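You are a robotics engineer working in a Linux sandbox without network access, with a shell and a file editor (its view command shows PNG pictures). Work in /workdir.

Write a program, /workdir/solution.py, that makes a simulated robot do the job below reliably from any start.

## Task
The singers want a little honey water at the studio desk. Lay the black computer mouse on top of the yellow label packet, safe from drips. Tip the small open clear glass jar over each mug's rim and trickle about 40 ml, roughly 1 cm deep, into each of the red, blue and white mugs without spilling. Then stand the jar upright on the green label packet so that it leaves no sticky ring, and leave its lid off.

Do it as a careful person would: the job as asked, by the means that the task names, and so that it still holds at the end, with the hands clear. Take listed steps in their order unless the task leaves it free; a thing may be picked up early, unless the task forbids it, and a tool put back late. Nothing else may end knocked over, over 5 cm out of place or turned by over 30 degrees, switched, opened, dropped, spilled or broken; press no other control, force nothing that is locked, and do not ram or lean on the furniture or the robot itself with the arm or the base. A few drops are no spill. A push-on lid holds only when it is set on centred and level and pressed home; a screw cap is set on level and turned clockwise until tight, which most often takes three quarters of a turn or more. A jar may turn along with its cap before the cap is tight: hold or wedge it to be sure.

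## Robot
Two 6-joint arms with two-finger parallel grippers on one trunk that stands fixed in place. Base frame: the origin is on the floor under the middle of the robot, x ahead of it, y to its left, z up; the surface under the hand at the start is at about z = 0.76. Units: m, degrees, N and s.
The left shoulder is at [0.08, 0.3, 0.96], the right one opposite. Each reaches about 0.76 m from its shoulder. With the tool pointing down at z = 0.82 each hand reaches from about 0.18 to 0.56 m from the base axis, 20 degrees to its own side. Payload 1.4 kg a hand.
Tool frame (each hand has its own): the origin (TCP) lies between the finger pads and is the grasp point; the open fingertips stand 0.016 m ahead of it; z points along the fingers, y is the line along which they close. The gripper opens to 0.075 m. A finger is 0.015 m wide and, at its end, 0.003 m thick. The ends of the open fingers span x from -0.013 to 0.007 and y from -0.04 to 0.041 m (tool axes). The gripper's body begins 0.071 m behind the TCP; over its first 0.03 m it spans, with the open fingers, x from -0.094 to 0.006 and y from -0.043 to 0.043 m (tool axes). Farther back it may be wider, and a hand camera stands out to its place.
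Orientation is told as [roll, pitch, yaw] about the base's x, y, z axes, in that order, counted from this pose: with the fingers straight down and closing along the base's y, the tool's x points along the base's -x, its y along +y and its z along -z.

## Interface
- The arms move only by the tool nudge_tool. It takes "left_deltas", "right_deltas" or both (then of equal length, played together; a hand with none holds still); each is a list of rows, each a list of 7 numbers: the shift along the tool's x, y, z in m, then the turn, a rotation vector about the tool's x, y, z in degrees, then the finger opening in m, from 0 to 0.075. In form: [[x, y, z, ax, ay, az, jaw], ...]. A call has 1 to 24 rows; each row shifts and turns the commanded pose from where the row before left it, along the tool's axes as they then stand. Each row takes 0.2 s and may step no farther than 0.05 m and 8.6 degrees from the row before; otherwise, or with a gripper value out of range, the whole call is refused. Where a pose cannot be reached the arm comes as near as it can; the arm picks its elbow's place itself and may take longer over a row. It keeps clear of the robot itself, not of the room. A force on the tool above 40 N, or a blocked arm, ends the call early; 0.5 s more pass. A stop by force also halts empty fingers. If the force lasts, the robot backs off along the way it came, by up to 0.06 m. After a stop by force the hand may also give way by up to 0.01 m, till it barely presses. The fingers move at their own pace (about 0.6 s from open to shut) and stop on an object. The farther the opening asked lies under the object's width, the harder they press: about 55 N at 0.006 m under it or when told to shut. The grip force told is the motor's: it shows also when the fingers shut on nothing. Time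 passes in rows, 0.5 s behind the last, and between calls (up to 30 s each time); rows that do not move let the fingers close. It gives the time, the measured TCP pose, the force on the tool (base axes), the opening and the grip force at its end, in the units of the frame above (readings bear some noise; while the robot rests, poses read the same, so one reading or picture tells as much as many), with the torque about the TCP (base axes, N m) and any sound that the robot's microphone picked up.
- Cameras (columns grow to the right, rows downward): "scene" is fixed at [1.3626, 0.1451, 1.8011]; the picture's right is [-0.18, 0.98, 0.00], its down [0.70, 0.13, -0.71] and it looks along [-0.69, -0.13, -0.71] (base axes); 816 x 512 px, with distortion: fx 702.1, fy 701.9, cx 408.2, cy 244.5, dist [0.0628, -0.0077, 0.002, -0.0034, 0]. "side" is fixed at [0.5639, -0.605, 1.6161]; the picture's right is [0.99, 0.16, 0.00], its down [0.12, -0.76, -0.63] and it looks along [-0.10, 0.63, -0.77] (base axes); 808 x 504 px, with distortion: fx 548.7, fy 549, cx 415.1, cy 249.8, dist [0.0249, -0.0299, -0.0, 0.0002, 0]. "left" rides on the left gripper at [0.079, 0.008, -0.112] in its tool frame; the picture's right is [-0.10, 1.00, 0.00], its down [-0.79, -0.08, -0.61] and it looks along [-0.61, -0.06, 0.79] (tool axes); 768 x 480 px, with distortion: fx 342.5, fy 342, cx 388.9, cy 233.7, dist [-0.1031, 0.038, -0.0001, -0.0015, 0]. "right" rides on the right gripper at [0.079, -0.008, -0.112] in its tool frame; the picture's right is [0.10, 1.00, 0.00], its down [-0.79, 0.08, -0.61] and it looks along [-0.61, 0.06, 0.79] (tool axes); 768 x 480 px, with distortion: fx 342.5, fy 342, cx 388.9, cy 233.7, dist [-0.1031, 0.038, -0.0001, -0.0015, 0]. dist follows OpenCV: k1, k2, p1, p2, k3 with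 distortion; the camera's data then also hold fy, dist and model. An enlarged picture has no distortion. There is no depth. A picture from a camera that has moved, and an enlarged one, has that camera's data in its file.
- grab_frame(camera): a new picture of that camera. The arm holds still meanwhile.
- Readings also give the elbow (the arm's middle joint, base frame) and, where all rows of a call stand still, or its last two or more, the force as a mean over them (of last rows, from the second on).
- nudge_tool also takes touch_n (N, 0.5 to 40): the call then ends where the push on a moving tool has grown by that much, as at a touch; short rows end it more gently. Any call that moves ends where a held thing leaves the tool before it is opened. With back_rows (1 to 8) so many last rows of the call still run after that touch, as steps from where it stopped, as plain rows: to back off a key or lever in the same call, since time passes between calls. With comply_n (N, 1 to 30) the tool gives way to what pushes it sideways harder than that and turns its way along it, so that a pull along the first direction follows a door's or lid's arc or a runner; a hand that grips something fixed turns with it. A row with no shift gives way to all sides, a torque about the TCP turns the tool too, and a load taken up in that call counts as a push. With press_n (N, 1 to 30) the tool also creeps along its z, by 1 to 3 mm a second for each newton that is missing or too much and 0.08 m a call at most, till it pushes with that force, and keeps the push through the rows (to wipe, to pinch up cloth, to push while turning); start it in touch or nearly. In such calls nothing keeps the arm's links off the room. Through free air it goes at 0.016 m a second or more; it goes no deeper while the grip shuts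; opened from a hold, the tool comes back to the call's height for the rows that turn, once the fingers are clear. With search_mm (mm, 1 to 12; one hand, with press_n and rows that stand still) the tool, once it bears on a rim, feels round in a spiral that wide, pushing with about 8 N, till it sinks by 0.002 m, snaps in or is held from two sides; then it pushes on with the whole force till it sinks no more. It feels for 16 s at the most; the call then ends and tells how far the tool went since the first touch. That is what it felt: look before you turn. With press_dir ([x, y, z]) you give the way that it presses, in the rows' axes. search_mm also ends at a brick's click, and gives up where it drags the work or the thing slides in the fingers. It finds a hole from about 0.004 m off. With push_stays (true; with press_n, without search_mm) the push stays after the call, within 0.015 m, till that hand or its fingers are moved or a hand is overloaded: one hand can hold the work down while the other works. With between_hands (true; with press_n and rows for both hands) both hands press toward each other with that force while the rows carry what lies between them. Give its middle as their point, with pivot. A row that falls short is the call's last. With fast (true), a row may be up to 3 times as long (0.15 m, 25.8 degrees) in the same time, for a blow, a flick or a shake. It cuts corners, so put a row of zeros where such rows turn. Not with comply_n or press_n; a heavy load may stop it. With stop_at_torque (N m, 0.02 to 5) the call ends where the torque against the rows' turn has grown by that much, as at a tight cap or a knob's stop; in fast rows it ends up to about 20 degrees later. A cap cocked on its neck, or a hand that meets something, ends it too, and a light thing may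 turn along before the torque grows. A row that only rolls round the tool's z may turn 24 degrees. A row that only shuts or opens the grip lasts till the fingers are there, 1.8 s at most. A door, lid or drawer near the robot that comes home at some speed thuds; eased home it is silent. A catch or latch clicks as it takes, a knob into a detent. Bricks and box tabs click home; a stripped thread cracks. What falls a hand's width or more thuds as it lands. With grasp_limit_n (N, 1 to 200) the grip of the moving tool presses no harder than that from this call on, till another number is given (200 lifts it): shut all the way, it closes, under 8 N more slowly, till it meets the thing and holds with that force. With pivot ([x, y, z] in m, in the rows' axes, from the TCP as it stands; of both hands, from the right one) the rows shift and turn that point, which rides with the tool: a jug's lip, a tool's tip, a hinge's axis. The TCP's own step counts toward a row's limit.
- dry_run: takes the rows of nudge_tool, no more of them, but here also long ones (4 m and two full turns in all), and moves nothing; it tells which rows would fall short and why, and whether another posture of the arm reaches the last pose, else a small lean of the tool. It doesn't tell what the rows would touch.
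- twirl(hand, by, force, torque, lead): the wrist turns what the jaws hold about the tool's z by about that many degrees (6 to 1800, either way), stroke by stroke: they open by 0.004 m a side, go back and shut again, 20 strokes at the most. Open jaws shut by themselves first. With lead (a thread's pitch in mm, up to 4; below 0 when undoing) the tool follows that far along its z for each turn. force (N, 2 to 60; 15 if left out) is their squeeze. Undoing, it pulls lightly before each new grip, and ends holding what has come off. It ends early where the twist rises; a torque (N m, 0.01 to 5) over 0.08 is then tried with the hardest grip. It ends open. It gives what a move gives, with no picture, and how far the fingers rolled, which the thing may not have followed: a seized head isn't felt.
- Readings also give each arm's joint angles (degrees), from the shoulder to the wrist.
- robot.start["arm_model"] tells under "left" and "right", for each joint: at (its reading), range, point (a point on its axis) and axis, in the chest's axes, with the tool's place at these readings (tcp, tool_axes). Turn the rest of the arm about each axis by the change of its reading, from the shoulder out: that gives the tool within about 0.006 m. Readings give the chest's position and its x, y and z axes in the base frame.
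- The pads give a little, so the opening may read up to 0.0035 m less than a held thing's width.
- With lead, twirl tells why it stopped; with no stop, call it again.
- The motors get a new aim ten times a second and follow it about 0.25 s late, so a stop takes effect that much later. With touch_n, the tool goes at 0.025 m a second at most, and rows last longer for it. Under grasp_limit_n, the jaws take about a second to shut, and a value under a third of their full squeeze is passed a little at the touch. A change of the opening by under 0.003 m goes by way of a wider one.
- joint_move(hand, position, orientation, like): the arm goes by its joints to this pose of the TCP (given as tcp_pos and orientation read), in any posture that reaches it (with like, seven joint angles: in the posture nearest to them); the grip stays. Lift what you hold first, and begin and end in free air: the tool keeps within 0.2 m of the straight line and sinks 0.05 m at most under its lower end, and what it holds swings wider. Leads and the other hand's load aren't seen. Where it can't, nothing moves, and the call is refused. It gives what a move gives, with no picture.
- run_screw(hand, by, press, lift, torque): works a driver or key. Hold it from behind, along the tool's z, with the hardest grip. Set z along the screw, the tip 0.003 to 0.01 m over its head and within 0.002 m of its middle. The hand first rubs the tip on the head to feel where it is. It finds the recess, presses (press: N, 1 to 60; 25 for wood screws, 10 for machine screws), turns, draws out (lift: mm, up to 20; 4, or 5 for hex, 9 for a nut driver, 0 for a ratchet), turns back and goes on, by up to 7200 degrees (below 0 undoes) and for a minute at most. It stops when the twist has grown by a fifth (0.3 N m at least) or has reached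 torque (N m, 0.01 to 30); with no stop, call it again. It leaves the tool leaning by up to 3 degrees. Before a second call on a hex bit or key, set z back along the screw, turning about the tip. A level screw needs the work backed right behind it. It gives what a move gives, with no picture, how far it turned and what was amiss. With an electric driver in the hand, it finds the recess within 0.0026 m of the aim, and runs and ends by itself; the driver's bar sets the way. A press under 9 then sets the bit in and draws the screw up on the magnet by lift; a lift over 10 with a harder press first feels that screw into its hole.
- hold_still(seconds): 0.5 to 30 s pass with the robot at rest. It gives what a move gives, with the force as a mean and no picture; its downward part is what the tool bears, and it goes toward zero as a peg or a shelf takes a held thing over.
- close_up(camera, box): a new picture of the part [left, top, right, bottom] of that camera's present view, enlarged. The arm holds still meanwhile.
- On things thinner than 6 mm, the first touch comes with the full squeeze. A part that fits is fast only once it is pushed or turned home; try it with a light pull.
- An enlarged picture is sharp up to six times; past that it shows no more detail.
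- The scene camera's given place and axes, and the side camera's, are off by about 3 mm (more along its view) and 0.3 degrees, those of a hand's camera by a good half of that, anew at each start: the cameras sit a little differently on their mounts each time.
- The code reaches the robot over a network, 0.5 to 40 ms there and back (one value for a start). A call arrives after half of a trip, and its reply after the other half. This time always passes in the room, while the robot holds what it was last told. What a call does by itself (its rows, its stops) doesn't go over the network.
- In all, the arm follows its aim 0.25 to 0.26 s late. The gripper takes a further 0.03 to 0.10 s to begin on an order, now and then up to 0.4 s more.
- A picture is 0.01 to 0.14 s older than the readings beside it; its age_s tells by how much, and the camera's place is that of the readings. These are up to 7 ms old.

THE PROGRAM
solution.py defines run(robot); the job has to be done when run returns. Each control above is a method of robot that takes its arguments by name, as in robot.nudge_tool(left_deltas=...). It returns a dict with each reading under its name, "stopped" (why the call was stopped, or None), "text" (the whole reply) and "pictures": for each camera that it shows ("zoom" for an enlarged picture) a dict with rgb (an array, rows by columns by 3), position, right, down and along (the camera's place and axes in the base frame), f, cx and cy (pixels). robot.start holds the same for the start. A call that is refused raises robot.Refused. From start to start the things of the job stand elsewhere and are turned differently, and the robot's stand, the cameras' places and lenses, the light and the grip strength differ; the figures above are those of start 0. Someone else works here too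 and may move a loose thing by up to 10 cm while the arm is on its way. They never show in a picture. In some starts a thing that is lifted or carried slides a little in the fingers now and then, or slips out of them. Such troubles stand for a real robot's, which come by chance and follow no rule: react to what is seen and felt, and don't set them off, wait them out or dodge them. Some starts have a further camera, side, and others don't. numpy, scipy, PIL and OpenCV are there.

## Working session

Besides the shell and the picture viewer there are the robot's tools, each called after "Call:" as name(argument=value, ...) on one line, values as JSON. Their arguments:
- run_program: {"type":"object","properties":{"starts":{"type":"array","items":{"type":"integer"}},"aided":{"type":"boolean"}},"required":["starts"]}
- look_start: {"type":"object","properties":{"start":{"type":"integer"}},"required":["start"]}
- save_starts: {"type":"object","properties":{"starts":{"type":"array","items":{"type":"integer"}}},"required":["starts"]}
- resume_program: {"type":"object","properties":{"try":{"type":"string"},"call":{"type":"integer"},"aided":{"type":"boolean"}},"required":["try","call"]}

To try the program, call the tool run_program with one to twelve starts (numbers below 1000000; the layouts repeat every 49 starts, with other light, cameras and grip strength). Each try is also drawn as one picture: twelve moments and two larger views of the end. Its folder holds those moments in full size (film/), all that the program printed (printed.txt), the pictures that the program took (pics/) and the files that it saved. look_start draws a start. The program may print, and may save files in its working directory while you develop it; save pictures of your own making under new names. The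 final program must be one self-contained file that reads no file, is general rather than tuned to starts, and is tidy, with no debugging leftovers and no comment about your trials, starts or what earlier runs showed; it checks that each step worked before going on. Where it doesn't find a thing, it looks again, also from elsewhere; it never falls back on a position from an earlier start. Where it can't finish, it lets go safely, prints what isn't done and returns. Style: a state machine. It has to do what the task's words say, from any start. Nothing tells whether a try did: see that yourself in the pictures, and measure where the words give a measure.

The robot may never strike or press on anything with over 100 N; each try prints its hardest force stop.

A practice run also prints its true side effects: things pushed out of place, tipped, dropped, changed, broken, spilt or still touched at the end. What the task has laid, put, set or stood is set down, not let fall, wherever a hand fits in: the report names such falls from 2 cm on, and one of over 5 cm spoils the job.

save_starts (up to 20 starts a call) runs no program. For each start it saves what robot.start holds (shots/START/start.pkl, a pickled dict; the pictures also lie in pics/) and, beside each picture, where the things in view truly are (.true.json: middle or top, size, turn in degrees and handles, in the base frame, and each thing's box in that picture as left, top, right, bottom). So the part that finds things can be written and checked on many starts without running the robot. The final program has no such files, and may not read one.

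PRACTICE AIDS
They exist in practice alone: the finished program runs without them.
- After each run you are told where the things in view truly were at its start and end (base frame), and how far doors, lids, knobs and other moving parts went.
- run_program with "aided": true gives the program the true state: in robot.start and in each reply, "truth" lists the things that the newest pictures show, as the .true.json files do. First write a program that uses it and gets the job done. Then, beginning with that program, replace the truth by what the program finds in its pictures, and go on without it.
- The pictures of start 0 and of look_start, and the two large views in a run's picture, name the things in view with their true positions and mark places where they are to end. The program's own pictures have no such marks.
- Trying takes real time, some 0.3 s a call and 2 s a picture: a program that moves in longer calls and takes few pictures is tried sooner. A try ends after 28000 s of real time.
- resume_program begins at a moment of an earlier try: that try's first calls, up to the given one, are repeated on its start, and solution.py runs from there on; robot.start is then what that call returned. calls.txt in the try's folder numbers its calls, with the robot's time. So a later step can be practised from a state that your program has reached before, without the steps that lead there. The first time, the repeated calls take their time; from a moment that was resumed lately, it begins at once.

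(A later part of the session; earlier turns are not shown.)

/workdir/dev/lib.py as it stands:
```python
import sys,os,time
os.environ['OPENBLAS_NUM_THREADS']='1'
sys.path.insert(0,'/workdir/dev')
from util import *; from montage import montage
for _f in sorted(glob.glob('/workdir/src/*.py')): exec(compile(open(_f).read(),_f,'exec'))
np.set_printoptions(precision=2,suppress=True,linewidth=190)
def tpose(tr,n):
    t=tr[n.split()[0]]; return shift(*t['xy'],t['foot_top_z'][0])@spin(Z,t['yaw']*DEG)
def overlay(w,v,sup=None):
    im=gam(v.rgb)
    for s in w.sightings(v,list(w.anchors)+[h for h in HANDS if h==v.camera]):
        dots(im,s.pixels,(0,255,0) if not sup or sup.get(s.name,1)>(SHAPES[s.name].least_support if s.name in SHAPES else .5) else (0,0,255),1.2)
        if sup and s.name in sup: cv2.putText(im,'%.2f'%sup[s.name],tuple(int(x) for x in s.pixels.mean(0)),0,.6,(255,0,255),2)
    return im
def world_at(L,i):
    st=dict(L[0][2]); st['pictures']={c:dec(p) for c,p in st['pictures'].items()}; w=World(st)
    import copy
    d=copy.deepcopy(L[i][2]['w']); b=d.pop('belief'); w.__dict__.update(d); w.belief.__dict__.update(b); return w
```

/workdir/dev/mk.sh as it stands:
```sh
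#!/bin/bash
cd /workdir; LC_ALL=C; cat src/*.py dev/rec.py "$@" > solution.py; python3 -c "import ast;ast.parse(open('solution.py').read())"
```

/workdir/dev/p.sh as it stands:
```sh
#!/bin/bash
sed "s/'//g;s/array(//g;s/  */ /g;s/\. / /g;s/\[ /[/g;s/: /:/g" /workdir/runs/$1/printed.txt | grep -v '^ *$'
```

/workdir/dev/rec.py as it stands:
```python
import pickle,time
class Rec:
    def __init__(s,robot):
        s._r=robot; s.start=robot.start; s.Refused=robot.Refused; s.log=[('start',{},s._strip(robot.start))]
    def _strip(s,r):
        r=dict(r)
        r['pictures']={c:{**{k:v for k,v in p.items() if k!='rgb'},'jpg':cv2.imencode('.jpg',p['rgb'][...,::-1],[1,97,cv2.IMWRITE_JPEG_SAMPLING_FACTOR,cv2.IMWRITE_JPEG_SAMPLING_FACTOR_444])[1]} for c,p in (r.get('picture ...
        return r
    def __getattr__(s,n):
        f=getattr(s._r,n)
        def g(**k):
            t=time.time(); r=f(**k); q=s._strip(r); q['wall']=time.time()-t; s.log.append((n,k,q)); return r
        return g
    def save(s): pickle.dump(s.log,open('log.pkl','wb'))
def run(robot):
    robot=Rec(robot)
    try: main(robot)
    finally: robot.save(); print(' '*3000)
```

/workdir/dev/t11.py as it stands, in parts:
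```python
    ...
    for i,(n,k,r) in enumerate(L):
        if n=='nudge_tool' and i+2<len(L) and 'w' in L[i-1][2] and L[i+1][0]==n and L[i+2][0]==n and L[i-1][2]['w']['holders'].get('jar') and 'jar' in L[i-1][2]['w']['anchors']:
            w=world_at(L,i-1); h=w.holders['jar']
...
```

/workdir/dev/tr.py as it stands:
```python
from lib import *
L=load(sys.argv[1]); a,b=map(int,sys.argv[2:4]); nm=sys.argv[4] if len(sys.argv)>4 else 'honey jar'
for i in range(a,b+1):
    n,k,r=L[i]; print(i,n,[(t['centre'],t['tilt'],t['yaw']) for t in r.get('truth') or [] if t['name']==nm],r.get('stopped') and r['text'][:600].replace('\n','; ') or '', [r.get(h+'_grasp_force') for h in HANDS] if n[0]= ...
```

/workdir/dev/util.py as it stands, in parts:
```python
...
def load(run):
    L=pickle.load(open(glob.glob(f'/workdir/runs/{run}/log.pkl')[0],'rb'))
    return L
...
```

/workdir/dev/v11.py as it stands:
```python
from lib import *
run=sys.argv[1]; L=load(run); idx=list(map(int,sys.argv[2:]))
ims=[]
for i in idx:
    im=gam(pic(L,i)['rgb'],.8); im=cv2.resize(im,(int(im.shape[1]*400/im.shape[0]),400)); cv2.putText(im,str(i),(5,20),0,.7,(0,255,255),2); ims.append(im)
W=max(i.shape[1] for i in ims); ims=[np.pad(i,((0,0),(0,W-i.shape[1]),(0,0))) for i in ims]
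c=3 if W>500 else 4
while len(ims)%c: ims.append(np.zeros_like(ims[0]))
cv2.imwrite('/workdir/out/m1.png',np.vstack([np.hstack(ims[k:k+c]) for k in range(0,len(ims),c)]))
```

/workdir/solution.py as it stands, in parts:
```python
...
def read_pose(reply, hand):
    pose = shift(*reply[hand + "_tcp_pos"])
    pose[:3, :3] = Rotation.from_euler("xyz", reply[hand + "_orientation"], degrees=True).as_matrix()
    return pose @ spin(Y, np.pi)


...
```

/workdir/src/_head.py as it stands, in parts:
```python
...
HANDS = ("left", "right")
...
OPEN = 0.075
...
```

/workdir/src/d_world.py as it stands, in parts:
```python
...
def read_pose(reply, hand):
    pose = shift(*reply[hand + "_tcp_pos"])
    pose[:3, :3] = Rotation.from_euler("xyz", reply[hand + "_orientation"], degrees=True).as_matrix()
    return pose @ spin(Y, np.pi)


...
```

```bash
cd /workdir && dev/p.sh 012_start22 | cut -c1-130 | awk '/plan jar/{f=1} f' | head -150 | grep -v search
```

```text
plan jar 4.7 left 52.69047304696279 3
== take 49 left jar [red, blue, white]
50 R 79.3 [272 -552 1000] e [-0.7 0.3 -0.5] 0.2 o74.9 F3 
51 L 83.6 [369 186 1000] e [-0.9 2.6 -1.3] 0.7 o74.9 F2 
 52 g le 1:96 3:86 g:92 m:83 j:82 y:86 
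54 L 87.0 [508 145 934] e [1.6 2.3 0.7] 0.2 o74.9 F3 
 55 g le 2:73 3:88 1:93 g:94 j:78 
56 L 89.3 [507 148 899] e [-0.6 0.1 0.6] 0.3 o74.9 F3 
 57 g le 2:74 3:82 g:97 1:81 j:81 
58 L 91.7 [507 148 866] e [-0.7 0.2 -1.2] 0.3 o74.9 F2 
 59 g le 2:87 g:93 3:75 1:96 j:77 
60 L 94.0 [507 146 831] e [0.1 -0.1 0.9] 0.1 o74.9 F1 
 61 g le g:89 j:84 2:77 3:72 m:100 
62 L 96.2 [524 135 821] e [0.8 -3.5 0.3] 0.5 o74.9 F5 
 63 g le g:77 j:70 2:79 
 64 c sc g:99 
65 L 98.5 [542 124 812] e [1.1 -0.5 1.1] 0.3 o74.9 F4 
 66 g le 2:68 j:72 
67 L 101.1 [543 125 814] e [0.3 -0.3 -0.3] 0.2 o69.3 F4 
68 L 102.4 [543 125 813] e [0.7 -0.6 1.6] 0.2 o69.3 F4 
TAKE:stopped in row 10 (left hand):the held thing left the tool; the commanded pose is now the measured one
== recover 69 left jar [red, blue, white]
70 L 106.2 [558 120 905] e [-14.2 3.1 -26.6] 5.3 o74.9 F1 
71 L 108.5 [544 123 937] e [-7.9 1.7 -26.4] 5.3 o74.9 F3 
== survey 71 left jar [red, blue, white]
72 L 113.4 [272 552 1000] e [-0.4 2 22 ] 6.2 o74.9 F2 
 73 g le 
74 R 114.4 [272 -552 1000] e [-0.3 -0.1 -0.2] 0.3 o74.9 F4 
 75 g ri 
 76 c sc m:71 
 78 c sc j:99 
== decide 78 left jar [red, blue, white]
plan jar 4.3 left 52.69047304696279 3
== take 78 left jar [red, blue, white]
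79 R 118.7 [272 -552 1000] e [0.8 -0.3 0.4] 0.2 o74.9 F3 
80 L 122.8 [369 185 1000] e [-2.4 -3.2 -3.3] 3.0 o74.9 F1 
 81 g le 1:94 3:21 g:95 m:100 j:82 y:81 
 82 c sc 3:14 
 83 c si 3:6 
TAKE:not where it was:third mug
== recover 83 left jar [red, blue, white]
84 L 126.9 [367 181 996] e [-4 0.4 -6 ] 2.8 o74.9 F3 
== survey 84 left jar [red, blue, white]
85 L 131.3 [272 552 1000] e [-5.2 0.9 17.7] 6.3 o74.9 F1 
 86 g le 
87 R 132.2 [272 -552 1000] e [-0.3 0.4 -0.3] 0.4 o74.9 F4 
 88 g ri 
 89 c sc m:72 
 90 c sc j:99 
 92 c sc 3:85 
== decide 92 left jar [red, blue, white]
plan jar 8.0 left 58.49842637366365 3
== take 92 left jar [red, blue, white]
93 R 135.6 [272 -552 1000] e [0.2 0.6 -0.6] 0.2 o74.9 F4 
94 L 139.7 [369 185 1000] e [-4.9 -3.6 -15.1] 4.4 o74.9 F1 
 95 g le 1:94 3:87 g:94 m:100 j:81 y:88 
97 L 143.5 [504 148 942] e [-17.6 6.4 -14 ] 3.4 o74.9 F2 
 98 g le 2:74 1:89 3:77 g:95 j:80 
99 L 146.0 [494 152 880] e [-14.5 3.9 -12.2] 3.1 o74.9 F2 
 100 g le 1:91 2:86 3:92 g:93 j:75 m:90 
101 L 148.8 [503 148 835] e [-11.2 3 -5 ] 1.5 o74.9 F4 
 102 g le 1:35 2:33 j:50 m:87 
 103 c sc 1:98 
 104 c sc 2:92 
 105 c sc j:99 
106 L 151.7 [504 149 835] e [-10.8 0.3 -6.9] 2.2 o74.9 F4 
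 107 g le 1:46 2:41 j:80 3:70 m:96 
 108 c sc 1:98 
 109 c sc 2:93 
110 L 154.8 [504 149 835] e [-3.8 3.4 -2.7] 0.6 o74.9 F5 
 111 g le 1:25 2:62 j:81 3:65 m:100 
 112 c sc 1:98 
 113 c sc 2:93 
114 L 157.5 [518 137 825] e [-8.7 2.2 -8.1] 1.3 o74.9 F3 
 115 g le 1:25 2:73 j:72 g:96 3:62 m:100 
 116 c sc 1:98 
117 L 160.1 [537 124 818] e [-7.8 1 -10 ] 1.5 o74.9 F4 
 118 g le 1:21 j:79 g:97 3:69 2:66 
 119 c sc 1:98 
120 L 162.1 [537 124 818] e [-7.3 2.6 -10.4] 1.8 o74.9 F2 
 121 g le 1:30 g:100 j:82 
 122 c sc 1:98 
123 L 164.2 [537 124 818] e [-3.5 0.3 -1 ] 0.1 o74.9 F3 
 124 g le 1:32 j:75 g:99 3:66 2:65 
 125 c sc 1:98 
126 L 166.6 [534 124 817] e [0.1 0.2 0.3] 0.3 o69.3 F5 
127 L 167.9 [534 124 817] e [0.4 -0.4 1.3] 0.3 o69.3 F3 
TAKE:stopped in row 14 (left hand):the held thing left the tool; the commanded pose is now the measured one
== recover 128 left jar [red, blue, white]
129 L 172.4 [551 117 940] e [-7.7 2.1 -17.7] 3.0 o74.5 F2 
130 L 173.9 [543 119 949] e [-0.5 0.2 -11.2] 1.9 o74.5 F2 
== survey 130 left jar [red, blue, white]
131 L 178.8 [272 552 1000] e [6.5 12.9 26 ] 7.0 o74.5 F2 
 132 g le 
133 R 179.8 [272 -552 1000] e [-0.7 1 -1.8] 0.4 o74.9 F2 
 134 g ri 
 135 c sc m:69 
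 137 c sc j:99 
== decide 137 left jar [red, blue, white]
plan jar 7.8 left 58.49842637366365 3
== take 137 left jar [red, blue, white]
138 R 184.0 [272 -552 1000] e [-0.2 -0.1 -0.7] 0.2 o74.9 F0 
139 L 188.3 [368 182 1000] e [6 -7.3 -0.2] 2.2 o74.5 F1 
 140 g le 1:94 3:86 g:93 j:79 m:100 
142 L 191.6 [499 144 942] e [-9 1.8 -6.3] 1.2 o74.5 F2 
 143 g le 2:84 3:85 1:84 j:81 
144 L 194.2 [493 145 885] e [-6.6 4.1 -3.4] 0.6 o74.5 F2 
 145 g le 1:97 2:87 3:89 g:95 j:83 
146 L 196.9 [498 144 835] e [-10.6 3.3 -7.2] 1.2 o74.5 F3 
 147 g le 1:39 2:80 j:72 3:72 m:92 
 148 c sc 1:98 
149 L 199.4 [498 144 835] e [-2.9 2.5 -4 ] 0.6 o74.5 F4 
 150 g le 1:48 3:66 j:74 2:69 g:84 m:100 
 151 c sc 1:98 
152 L 201.7 [498 144 835] e [-2.9 -0.8 -0.8] 0.7 o74.5 F3 
 153 g le 1:46 3:67 j:79 2:73 g:85 m:97 
 154 c sc 1:98 
155 L 204.0 [513 131 825] e [-2.1 -1.4 -0.1] 0.6 o74.5 F3 
 156 g le 1:45 j:72 3:65 2:75 m:100 
 157 c sc 1:98 
158 L 206.5 [532 119 818] e [0.1 -0.8 -0.1] 0.5 o74.5 F4 
 159 g le 1:44 3:66 j:81 g:98 2:65 
 160 c sc 1:98 
161 L 209.0 [533 119 818] e [0.1 -0.3 0.3] 0.2 o68.6 F4 
162 L 210.3 [533 119 818] e [1.2 -0.2 2.2] 0.4 o68.6 F4 
TAKE:stopped in row 17 (left hand):the held thing left the tool; the commanded pose is now the measured one
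== recover 163 left jar [red, blue, white]
164 L 216.1 [555 111 975] e [-0.9 1.1 -6 ] 1.0 o74.9 F2 
165 L 217.0 [555 112 969] e [-0.2 -0.4 0 ] 0.0 o74.9 F1 
== survey 165 left jar [red, blue, white]
166 L 221.9 [272 552 1000] e [10.9 20 30.1] 7.1 o74.9 F2 
 167 g le 
168 R 222.9 [272 -552 1000] e [0.7 0.2 -0.1] 0.1 o74.9 F4 
 169 g ri 
 170 c sc m:69 
 172 c sc j:45 
 173 c sc j:17 
 174 c sc j:48 
 176 c si j:37 
 177 c si j:50 
 178 c si j:26 
 180 c le j:28 
 181 c le j:38 
 182 c le j:28 
```

```bash
cd /workdir && cat > dev/t12.py <<'E'
from lib import *
for run in sys.argv[1:]:
    L=load(run)
    for i,(n,k,r) in enumerate(L):
        if r.get('stopped'):
            h=[x for x in HANDS if x+'_deltas' in k][0]; j=max(j for j in range(i) if L[j][0]=='nudge_tool')
            print(run,i,h,len(k[h+'_deltas']),L[j][2]['time'],L[j][2][h+'_tcp_pos'],'->',r['time'],r[h+'_tcp_pos'],r['text'][:330].replace('\n','; '),'|',r.get('sound'))
E
python3 dev/t12.py 012_start22 012_start17 012_start35 012_start15 012_start28
```

```text
012_start22 69 left 17 102.4 [0.5445, 0.1155, 0.8256] -> 104.8 [0.558, 0.1131, 0.916] time: 104.8; left_tcp_pos: [0.558, 0.1131, 0.916]; left_orientation: [-8.5, -73.2, -23.6]; left_ft_force: [1.3, -0.9, 1.4]; left_torque: [0.04, 0.09, 0.02]; left_opening: 0.0; left_grasp_force: 41.5; left_joint angles: [15.8, 25.5, 0.0, 120.9, -39.1, 74.1, -2.3]; left_elbow: [0.1889, 0.2639, 1.1981]; right_tcp_pos: [0.2711, -0.552, 0.999 | None
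012_start22 128 left 17 167.9 [0.5348, 0.1147, 0.8303] -> 171.1 [0.5498, 0.1099, 0.9508] time: 171.1; left_tcp_pos: [0.5498, 0.1099, 0.9508]; left_orientation: [-5.5, -75.8, -31.5]; left_ft_force: [0.5, 0.1, 1.4]; left_torque: [0.01, 0.07, -0.03]; left_opening: 0.0; left_grasp_force: 36.2; left_joint angles: [14.8, 20.4, 0.0, 121.0, -36.3, 68.4, -4.3]; left_elbow: [0.1682, 0.271, 1.2071]; right_tcp_pos: [0.2727, -0.5531, 1.0 | None
012_start22 163 left 17 210.3 [0.5348, 0.1094, 0.8314] -> 214.8 [0.5548, 0.1037, 0.9859] time: 214.8; left_tcp_pos: [0.5548, 0.1037, 0.9859]; left_orientation: [-7.9, -76.4, -28.7]; left_ft_force: [0.3, 0.8, -0.3]; left_torque: [-0.01, 0.03, 0.0]; left_opening: 0.0; left_grasp_force: 40.4; left_joint angles: [15.5, 17.3, 0.0, 116.4, -29.3, 69.2, -3.3]; left_elbow: [0.155, 0.274, 1.212]; right_tcp_pos: [0.2722, -0.5533, 0.999 | None
012_start17 80 left 17 107.6 [0.4514, 0.0008, 0.8265] -> 109.8 [0.464, -0.0071, 0.9091] time: 109.8; left_tcp_pos: [0.464, -0.0071, 0.9091]; left_orientation: [6.7, -76.3, -42.9]; left_ft_force: [-1.0, 0.9, 0.6]; left_torque: [-0.01, 0.02, 0.03]; left_opening: 0.0; left_grasp_force: 40.6; left_joint angles: [38.0, 23.1, 0.0, 131.0, -50.5, 92.0, -1.2]; left_elbow: [0.1569, 0.224, 1.2028]; right_tcp_pos: [0.2721, -0.5526, 0.9 | None
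012_start35 33 left 17 49.5 [0.5715, 0.2723, 0.7848] -> 51.7 [0.5665, 0.273, 0.8407] time: 51.7; left_tcp_pos: [0.5665, 0.273, 0.8407]; left_orientation: [-3.5, -17.3, 80.7]; left_ft_force: [-1.2, -1.0, 0.7]; left_torque: [0.0, 0.04, 0.04]; left_opening: 0.0; left_grasp_force: 40.5; left_joint angles: [3.8, 55.8, 0.0, 53.0, 65.8, 106.8, 83.1]; left_elbow: [0.298, 0.2839, 1.108]; right_tcp_pos: [0.271, -0.5529, 0.9993]; ri | None
012_start15 96 right 21 135.4 [0.3364, -0.6338, 1.0021] -> 138.6 [0.4737, -0.5643, 1.0087] time: 138.6; left_tcp_pos: [0.2798, 0.5594, 1.0018]; left_orientation: [-1.6, -23.6, 50.6]; left_ft_force: [-0.9, 0.4, -0.3]; left_torque: [-0.01, -0.03, -0.01]; left_opening: 0.075; left_grasp_force: 0.0; left_joint angles: [-50.5, 2.7, 0.0, 97.5, 56.2, 88.4, 0.0]; left_elbow: [0.0809, 0.325, 1.2241]; right_tcp_pos: [0.4737, -0.5643, 1. | None
012_start28 85 right 2 122.2 [0.6946, 0.0391, 0.9345] -> 125.5 [0.6889, 0.0347, 0.9096] time: 125.5; left_tcp_pos: [0.2759, 0.5533, 1.0026]; left_orientation: [-0.2, -20.1, 49.1]; left_ft_force: [-0.1, -0.5, 0.2]; left_torque: [0.01, 0.02, 0.01]; left_opening: 0.075; left_grasp_force: 0.1; left_joint angles: [-49.7, 4.4, 0.0, 94.8, 60.7, 89.6, -0.5]; left_elbow: [0.0862, 0.331, 1.2227]; right_tcp_pos: [0.6889, 0.0347, 0.909 | None
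```

```bash
cd /workdir && cat > dev/t12.py <<'E'
from lib import *
for run in sys.argv[1:]:
    L=load(run); last={h:OPEN for h in HANDS}; o=[]
    for i,(n,k,r) in enumerate(L[:300]):
        for h in HANDS:
            if h+'_deltas' in k:
                j=k[h+'_deltas'][-1][6]
                if j==0 and last[h]>0: o.append('%d%s o%.1f F%.0f/%.1f F%.0f (open %.1f)'%(i,h[0],r[h+'_opening']*1e3,r[h+'_grasp_force'],L[i+2][2][h+'_opening']*1e3,L[i+2][2][h+'_grasp_force'],L[0][2][h+'_opening']*1e3))
                last[h]=j
    print(run,o)
E
python3 dev/t12.py $(ls runs | grep '^012'); cat runs/012_start22/calls.txt | sed -n '66,72p' | cut -c1-250; python3 dev/tr.py 012_start22 64 78
```

```text
012_start1 ['31l o64.4 F54/64.4 F54 (open 75.1)', '68r o67.5 F54/67.5 F54 (open 75.1)']
012_start12 ['57l o64.8 F57/64.8 F57 (open 75.0)', '92l o67.3 F57/67.3 F57 (open 75.0)']
012_start13 ['36l o64.8 F54/64.8 F54 (open 75.1)', '72l o67.2 F54/67.2 F54 (open 75.1)']
012_start15 ['31l o65.0 F57/65.0 F57 (open 75.0)', '70r o67.6 F57/67.4 F56 (open 75.0)']
012_start17 ['30l o64.8 F59/64.8 F59 (open 74.9)', '78l o69.5 F59/0.0 F41 (open 74.9)', '123l o69.1 F59/69.1 F59 (open 74.9)', '195r o69.1 F59/69.1 F58 (open 74.9)']
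012_start19 ['56l o65.0 F54/65.0 F55 (open 74.9)', '94r o69.2 F55/69.2 F55 (open 74.9)', '146r o68.4 F56/68.4 F55 (open 74.9)']
012_start22 ['29l o64.8 F54/64.8 F54 (open 74.9)', '67l o69.3 F54/0.0 F42 (open 74.9)', '126l o69.3 F54/0.0 F36 (open 74.9)', '161l o68.6 F54/0.0 F40 (open 74.9)']
012_start28 ['29l o65.0 F56/65.0 F55 (open 75.0)', '70r o68.2 F56/68.2 F56 (open 75.0)']
012_start35 ['31l o64.8 F56/0.0 F40 (open 74.9)', '61l o0.0 F44/74.4 F0 (open 74.9)', '97l o63.6 F56/63.6 F56 (open 74.9)', '135l o69.4 F56/69.4 F56 (open 74.9)']
012_start49 ['29l o65.0 F55/65.0 F56 (open 74.9)', '69r o68.0 F54/68.0 F55 (open 74.9)']
012_start5 ['29l o64.8 F50/64.8 F50 (open 75.0)', '68l o68.0 F50/68.0 F50 (open 75.0)']
012_start8 ['33l o65.1 F52/65.1 F53 (open 74.9)', '77r o68.3 F53/68.3 F53 (open 74.9)']
66 98.6 s grab_frame
67 101.1 s nudge_tool
68 102.4 s nudge_tool
69 104.8 s nudge_tool
70 106.2 s nudge_tool
71 108.5 s nudge_tool
72 113.4 s nudge_tool
64 close_up [([0.548, 0.118, 0.808], 0, 59.0)]  
65 nudge_tool [([0.548, 0.118, 0.808], 0, 59.0)]  [0.0, 0.0]
66 grab_frame [([0.548, 0.118, 0.808], 0, 59.0)]  
67 nudge_tool [([0.548, 0.118, 0.808], 0, 59.0)]  [54.2, 0.1]
68 nudge_tool [([0.549, 0.118, 0.808], 0, 59.0)]  [53.8, 0.0]
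69 nudge_tool [([0.544, 0.116, 0.808], 0, 61.0)] time: 104.8; left_tcp_pos: [0.558, 0.1131, 0.916]; left_orientation: [-8.5, -73.2, -23.6]; left_ft_force: [1.3, -0.9, 1.4]; left_torque: [0.04, 0.09, 0.02]; left_opening: 0.0; left_grasp_force: 41.5; left_joint angles: [15.8, 25.5, 0.0, 120.9, -39.1, 74.1, -2.3]; left_elbow: [0.1889, 0.2639, 1.1981]; right_tcp_pos: [0.2711, -0.552, 0.9992]; right_orientation: [0.0, -20.1, -49.9]; right_ft_force: [0.4, 0.0, 0.4]; right_torque: [0.02, 0.03, 0.01]; right_opening: 0.0749; right_grasp_force: 0.0; right_joint angles: [-50.1, 3.4, 0.0, 96.5, 59.9, 90.0, -0.2]; right_elbow: [0.083, -0.3269, 1.2241]; left joints allow  [41.5, 0.0]
70 nudge_tool [([0.544, 0.116, 0.808], 0, 61.0)]  [0.1, 0.0]
71 nudge_tool [([0.544, 0.116, 0.808], 0, 61.0)]  [0.0, 0.0]
72 nudge_tool [([0.544, 0.116, 0.808], 0, 61.0)]  [0.1, 0.0]
73 grab_frame [([0.544, 0.116, 0.808], 0, 61.0)]  
74 nudge_tool [([0.544, 0.116, 0.808], 0, 61.0)]  [0.0, 0.1]
75 grab_frame [([0.544, 0.116, 0.808], 0, 61.0)]  
76 close_up [([0.544, 0.116, 0.808], 0, 61.0)]  
77 grab_frame [([0.544, 0.116, 0.808], 0, 61.0)]  
78 close_up [([0.544, 0.116, 0.808], 0, 61.0)]  
```

```bash
cd /workdir && cp solution.py dev/last_solution.py && cat > dev/e8.py <<'E'
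def main(robot):
    r=robot.start; h='left'
    for k in range(16):
        T=read_pose(r,h); up=T[:3,:3].T@[0,0,.008]
        r=robot.nudge_tool(left_deltas=[[*map(float,up),0,0,0,0.0]])
        print(k,r['time'],r[h+'_tcp_pos'],r[h+'_opening'],r[h+'_grasp_force'],r[h+'_ft_force'],[(t['centre'],t['tilt']) for t in r.get('truth') or [] if t['name']=='honey jar'],r['stopped'])
        if k%2==0: robot.grab_frame(camera=h)
        if r['stopped']: break
E
dev/mk.sh dev/e8.py
```

```text
(no output)
```

Call:
resume_program(try="012_start22", call=68, aided=true)

```text
start 22: the program ran to its end; ended at 114 s after 21 calls; force stops 0; side effects: honey jar tipped; spilled 134 ml or g; something was spilt; picture: runs/013_start22/film.png
truly, at the start (base frame, m): computer mouse middle [0.444, 0.339, 0.777], turned -128.0 degrees; label packet middle [0.4, 0.121, 0.77], turned 153.0 degrees; honey jar middle [0.548, 0.118, 0.808], turned 59.0 degrees; mug middle [0.687, 0.114, 0.807], turned 153.0 degrees; mug middle [0.647, -0.123, 0.807], turned 104.0 degrees; mug middle [0.44, -0.288, 0.807], turned -159.0 degrees; label packet middle [0.59, -0.01, 0.77], turned 0.0 degrees; enter key middle [0.526, 0.494, 0.779], slid to -0.0 (shut 0.0, open 0.002); lid middle [0.65, -0.3, 0.767], turned -90.0 degrees; keyboard g five key middle [0.754, 0.312, 0.8], turned to -0.0 degrees (shut 0.0, open 2.0); keyboard a five key middle [0.754, 0.287, 0.8], turned to -0.0 degrees (shut 0.0, open 2.0); space key middle [0.493, 0.641, 0.779], slid to -0.0 (shut 0.0, open 0.002); keyboard f five key middle [0.763, 0.339, 0.8], turned to -0.0 degrees (shut 0.0, open 2.0); keyboard d five key middle [0.754, 0.387, 0.8], turned to -0.0 degrees (shut 0.0, open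 2.0); keyboard b five key middle [0.763, 0.26, 0.8], turned to -0.0 degrees (shut 0.0, open 2.0); computer keyboard middle [0.535, 0.63, 0.772], turned -90.0 degrees
truly, at the end (base frame, m): computer mouse middle [0.404, 0.118, 0.797], turned -117.0 degrees; label packet middle [0.4, 0.121, 0.77], turned 153.0 degrees; honey jar middle [0.566, 0.174, 0.795], turned 139.0 degrees; mug middle [0.754, 0.079, 0.807], turned 152.0 degrees; mug middle [0.647, -0.123, 0.807], turned 104.0 degrees; mug middle [0.44, -0.288, 0.807], turned -159.0 degrees; label packet middle [0.59, -0.01, 0.77], turned 0.0 degrees; keyboard c six key middle [0.768, 0.237, 0.8], turned to -0.0 degrees (shut 0.0, open 2.0); keyboard b five key middle [0.763, 0.26, 0.8], turned to -0.0 degrees (shut 0.0, open 2.0); keyboard a five key middle [0.754, 0.287, 0.8], turned to -0.0 degrees (shut 0.0, open 2.0); keyboard g five key middle [0.754, 0.312, 0.8], turned to -0.0 degrees (shut 0.0, open 2.0); keyboard a sharp five key middle [0.794, 0.275, 0.808], turned to -0.0 degrees (shut 0.0, open 2.0); keyboard g sharp five key middle [0.794, 0.3, 0.808], turned to -0.0 degrees (shut 0.0, open 2.0); keyboard f five key middle [0.763, 0.339, 0.8], turned to -0.0 degrees (shut 0.0, open 2.0); keyboard f sharp five key middle [0.794, 0.325, 0.808], turned to -0.0 degrees (shut 0.0, open 2.0); keyboard e five key middle [0.763, 0.36, 0.8], turned to -0.0 degrees (shut 0.0, open 2.0)
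truly, parts that move: enter key slides from 0 (shut) to 2 (open) mm: -0 at the start, -0 to -0 on the way, -0 at the end; keyboard g five key turns from 0 (shut) to 2 (open) degrees: -0 at the start, -0 to -0 on the way, -0 at the end; keyboard a five key turns from 0 (shut) to 2 (open) degrees: -0 at the start, -0 to -0 on the way, -0 at the end; space key slides from 0 (shut) to 2 (open) mm: -0 at the start, -0 to -0 on the way, -0 at the end; keyboard f five key turns from 0 (shut) to 2 (open) degrees: -0 at the start, -0 to -0 on the way, -0 at the end; keyboard d five key turns from 0 (shut) to 2 (open) degrees: -0 at the start, -0 to -0 on the way, -0 at the end; keyboard b five key turns from 0 (shut) to 2 (open) degrees: -0 at the start, -0 to -0 on the way, -0 at the end; keyboard e five key turns from 0 (shut) to 2 (open) degrees: -0 at the start, -0 to -0 on the way, -0 at the end
```

```bash
cd /workdir && dev/p.sh 013_start22; python3 dev/v11.py 013_start22 2 5 8 11 14 17
```

```text
0 103.1 [0.5438, 0.1156, 0.8263] 0.0693 54.5 [-0.1, 0.0, -6.9] [([0.548, 0.118, 0.808], 0)] None
1 103.9 [0.5412, 0.1161, 0.8288] 0.0693 53.9 [3.1, -0.4, -7.6] [([0.545, 0.119, 0.81], 1)] None
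2 104.6 [0.5413, 0.1165, 0.8367] 0.0693 54.3 [5.4, -0.5, -8.6] [([0.545, 0.12, 0.818], 2)] None
3 105.3 [0.5428, 0.1153, 0.853] 0.0711 0.1 [0.3, 0.9, -4.1] [([0.541, 0.116, 0.808], 0)] None
4 106.9 [0.5463, 0.1133, 0.8683] 0.0514 53.8 [2.2, -0.2, -0.5] [([0.541, 0.119, 0.809], 2)] None
5 107.8 [0.543, 0.1155, 0.8692] 0.0514 53.9 [1.0, -1.0, -3.5] [([0.536, 0.121, 0.809], 3)] None
6 108.5 [0.5394, 0.1165, 0.8695] 0.0514 54.3 [4.6, -1.9, -3.7] [([0.531, 0.122, 0.81], 4)] None
7 109.3 [0.5373, 0.1171, 0.8741] 0.0514 54.3 [3.2, -1.5, -8.2] [([0.529, 0.123, 0.815], 5)] None
8 110.0 [0.5358, 0.1177, 0.881] 0.0514 53.7 [0.8, -0.6, -7.8] [([0.527, 0.123, 0.822], 5)] None
9 110.7 [0.535, 0.1179, 0.8891] 0.0514 53.8 [0.4, -0.3, -6.6] [([0.526, 0.124, 0.83], 5)] None
10 111.4 [0.5345, 0.1174, 0.8957] 0.0514 53.5 [0.1, -0.8, -6.5] [([0.526, 0.124, 0.836], 5)] None
11 112.2 [0.5349, 0.1173, 0.9043] 0.0514 54.0 [0.6, -1.4, -6.8] [([0.526, 0.124, 0.845], 5)] None
12 112.9 [0.5378, 0.1156, 0.9275] 0.0525 0.1 [-0.7, 0.8, -3.4] [([0.549, 0.154, 0.816], 40)] None
13 114.0 [0.5463, 0.1148, 0.9506] 0.0 40.9 [-0.5, 0.7, -0.2] [([0.566, 0.174, 0.795], 90)] stopped in row 1 (left hand):the held thing left the tool; the commanded pose is now the measured one
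```

View /workdir/out/m1.png

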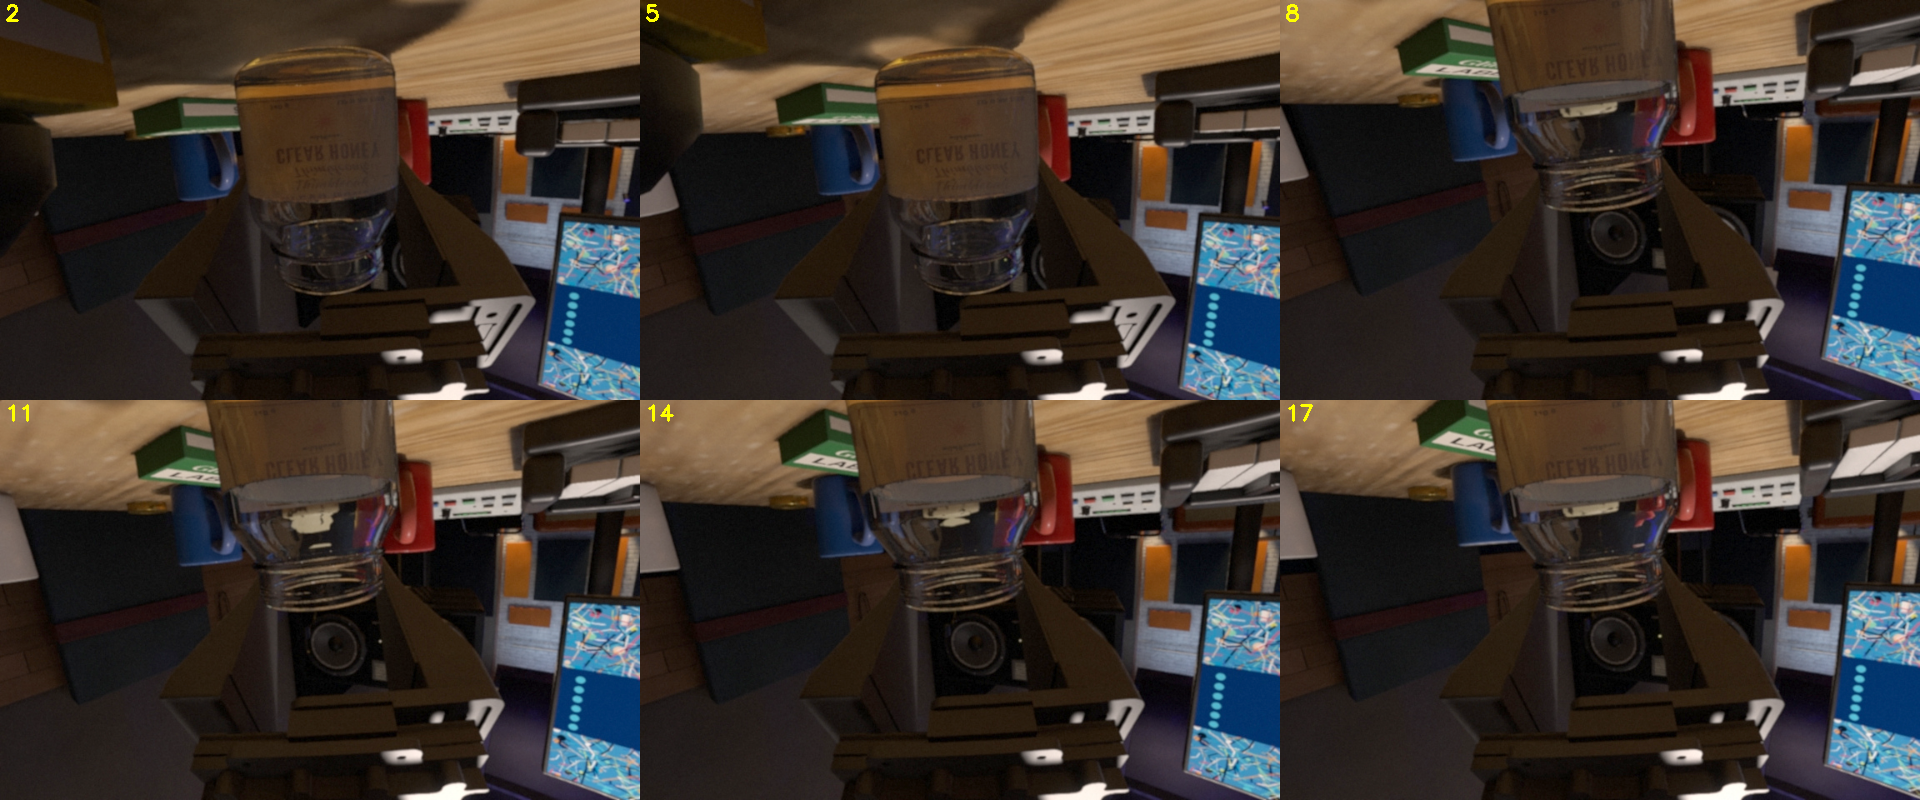

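```bash
cd /workdir && cat > dev/t12.py <<'E'
from lib import *
for run,idx in (('012_start22',[128,163,164]),('012_start15',[96,97]),('012_start28',[85])):
    L=load(run)
    for i in idx:
        r=L[i][2]; t=r['text']; print(run,i,t[t.index('right_elbow'):][40:900].replace('\n','; '),[(t['centre'],t['tilt']) for t in r.get('truth') or [] if t['name']=='honey jar'])
print(list(r))
E
python3 dev/t12.py; dev/p.sh 012_start15 | cut -c1-130 | awk '/plan jar/{f=1} f' | sed -n '14,56p'; dev/p.sh 012_start19 | cut -c1-130 | grep -E "==|^[A-Z]|plan"
```

```text
012_start22 128 eft joints allow a turn about the tool's z of: [110.0, -120.0]; chest position: [-0.0, 0.0001, 0.96]; chest axes: [[1.0, 0.0, 0.0], [0.0, 1.0, 0.0], [0.0, 0.0, 1.0]]; stopped in row 14 (left hand): the held thing left the tool; the commanded pose is now the measured one [([0.54, 0.112, 0.808], 0)]
012_start22 163 eft joints allow a turn about the tool's z of: [110.0, -120.0]; chest position: [-0.0, 0.0001, 0.96]; chest axes: [[1.0, 0.0, 0.0], [0.0, 1.0, 0.0], [0.0, 0.0, 1.0]]; heard: thud; stopped in row 17 (left hand): the held thing left the tool; the commanded pose is now the measured one [([0.501, 0.045, 0.795], 90)]
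012_start22 164 eft joints allow a turn about the tool's z of: [110.0, -120.0]; chest position: [-0.0, 0.0001, 0.96]; chest axes: [[1.0, 0.0, 0.0], [0.0, 1.0, 0.0], [0.0, 0.0, 1.0]] [([0.501, 0.045, 0.795], 90)]
012_start15 96 ht joints allow a turn about the tool's z of: [110.0, -130.0]; chest position: [-0.0, -0.0, 0.9599]; chest axes: [[1.0, 0.0001, 0.0], [-0.0001, 1.0, 0.0], [0.0, 0.0, 1.0]]; heard: crash; stopped in row 8 (right hand): the held thing left the tool; the commanded pose is now the measured one [([7.359, -371.512, -59.976], 68)]
012_start15 97  joints allow a turn about the tool's z of: [110.0, -130.0]; chest position: [-0.0, -0.0, 0.9599]; chest axes: [[1.0, 0.0, 0.0], [0.0, 1.0, 0.0], [0.0, 0.0, 1.0]] [([7.359, -371.512, -59.976], 68)]
012_start28 85 t joints allow a turn about the tool's z of: [170.0, -60.0]; chest position: [0.0, -0.0001, 0.9602]; chest axes: [[1.0, 0.0, -0.0001], [0.0, 1.0, 0.0], [0.0001, 0.0, 1.0]]; stops so far: 1; stopped in row 2 (right hand): the arm was blocked; the commanded pose is now the measured one [([0.695, 0.027, 0.889], 51)]
['stopped', 'text', 'time', 'left_tcp_pos', 'left_orientation', 'left_ft_force', 'left_torque', 'left_opening', 'left_grasp_force', 'left_joint angles', 'left_elbow', 'right_tcp_pos', 'right_orientation', 'right_ft_force', 'right_torque', 'right_opening', 'right_grasp_force', 'right_joint angles', 'right_elbow', "right joints allow a turn about the tool's z of", 'chest position', 'chest axes', 'stops so far', 'stopped in row 2 (right hand)', 'truth', 'pictures', 'wall']
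 65 g ri 2:68 j:85 m:90 
66 R 100.5 [545 -9 826] e [1.2 1.2 5.5] 0.7 o75.0 F7 
 67 g ri 2:66 j:81 
68 R 102.1 [563 2 818] e [1.5 1.5 3.3] 0.5 o75.0 F5 
 69 g ri 2:74 j:89 
70 R 104.1 [562 2 818] e [-0 0.3 -0.3] 0.3 o67.6 F5 
71 R 105.4 [562 3 818] e [1 -0.1 1.3] 0.3 o67.6 F4 
72 R 109.4 [563 2 944] e [-0.3 0.4 -0.9] 0.3 o67.4 F7 
 73 slide scene False [-3.2 -2 59.2] dip 22.2 lean 0.5 true 2 [-5.4 2.4 7.2]
 74 slide right True [-1.5 -0.9 63.9] dip 22.2 lean 0.5 true 2 [-7.2 1.3 2.5]
== decide 74 right jar [red, blue, white]
== pour 74 right jar [red, blue, white]
75 R 113.5 [738 -69 948] e [-0.8 0.4 8 ] 0.8 o67.4 F19 
 76 g ri lean 0.7 true 3 [0 6.1 9.1]
 77 c sc 2:100 lean 0.7 true 3 [0 6 9.1]
 78 slide scene False [-1.5 -0.9 63.9] dip 22.2 lean 0.7 true 3 [0 6 9.1]
 79 slide right False [-1.5 -0.9 63.9] dip 22.2 lean 0.7 true 3 [0 6 9.1]
80 R 118.0 [751 -76 946] e [-1.5 -0.3 -5.8] 0.2 o67.2 F10 
 81 g ri 2:91 lean 25.2 true 25 [-3.7 1.8 -2.9]
82 R 120.8 [760 -76 932] e [0.1 1.6 8.4] 1.1 o67.2 F7 
 83 g ri 2:84 lean 53.0 true 53 [-2.7 -0.2 -3.6]
 84 slide scene True [-1.5 -0.9 63.9] dip 28.0 lean 52.3 true 53 [-1.4 0.8 -3.7]
 85 slide right True [-0.4 -0.3 60.1] dip 28.0 lean 52.3 true 53 [-3.9 2.7 -0.2]
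POUR:the jar slid in the fingers
== recover 85 right jar [red, blue, white]
86 R 124.5 [746 -80 925] e [2.6 0.9 14.5] 1.2 o67.4 F4 
87 R 126.4 [737 -69 956] e [0.8 -0.7 -1.3] 0.4 o67.2 F18 
88 R 127.5 [725 -73 955] e [-0.1 -0.2 0.4] 0.2 o67.2 F15 
== survey 88 right jar [red, blue, white]
90 R 134.4 [329 -621 989] e [0.8 -0.2 4.9] 0.6 o67.2 F4 
 91 g ri lean 0.6 true 4 [-6.8 10.5 9.7]
92 L 135.4 [272 552 999] e [-0.6 0.1 -1.6] 0.4 o75.0 F4 
 93 g le lean 0.6 true 4 [-6.8 10.6 9.6]
 94 c sc m:57 lean 0.6 true 4 [-6.8 10.6 9.6]
 95 c si m:79 lean 0.6 true 4 [-6.7 10.3 9.8]
== decide 95 right jar [red, blue, white]
== pour 95 right jar [red, blue, white]
== set_down 95 right jar [red, blue, white]
SET_DOWN:stopped in row 8 (right hand):the held thing left the tool; the commanded pose is now the measured one
== recover 96 right jar []
97 R 139.9 [465 -557 1002] e [-12.9 6.9 -22.6] 4.9 o74.8 F2 
98 R 140.8 [452 -550 980] e [-4.9 1.8 -7.7] 1.9 o74.8 F2 
== survey 98 right jar []
== rise 0 left None []
== survey 2 left None []
== decide 14 left None []
plan mouse 3.2 left [45 0 0.]
== take 14 left mouse []
TAKE:not where it was:mouse
== recover 23 left mouse []
== survey 25 left mouse []
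== decide 32 left mouse []
plan mouse 3.2 left [45 0 0.]
== take 32 left mouse []
== decide 58 left mouse []
== set_down 58 left mouse []
== survey 71 left mouse []
== decide 77 left mouse []
plan jar 8.8 right 58.49842637366365 3
== take 77 right jar [red, blue, white]
== decide 98 right jar [red, blue, white]
== pour 98 right jar [red, blue, white]
== pour 103 right jar [red, blue, white]
== set_down 103 right jar [red, blue, white]
== survey 123 right jar []
== decide 130 right jar []
plan jar 11.2 right 58.49842637366365 3
== take 130 right jar [red, blue, white]
== decide 150 right jar [red, blue, white]
== pour 150 right jar [red, blue, white]
== decide 166 right jar [red, blue, white]
== pour 166 right jar [red, blue, white]
== decide 183 right jar [red, blue, white]
== pour 183 right jar [red, blue, white]
== decide 203 right jar [red, blue, white]
== set_down 203 right jar [red, blue, white]
== survey 222 right jar []
== decide 229 right jar []
The job is done.
```

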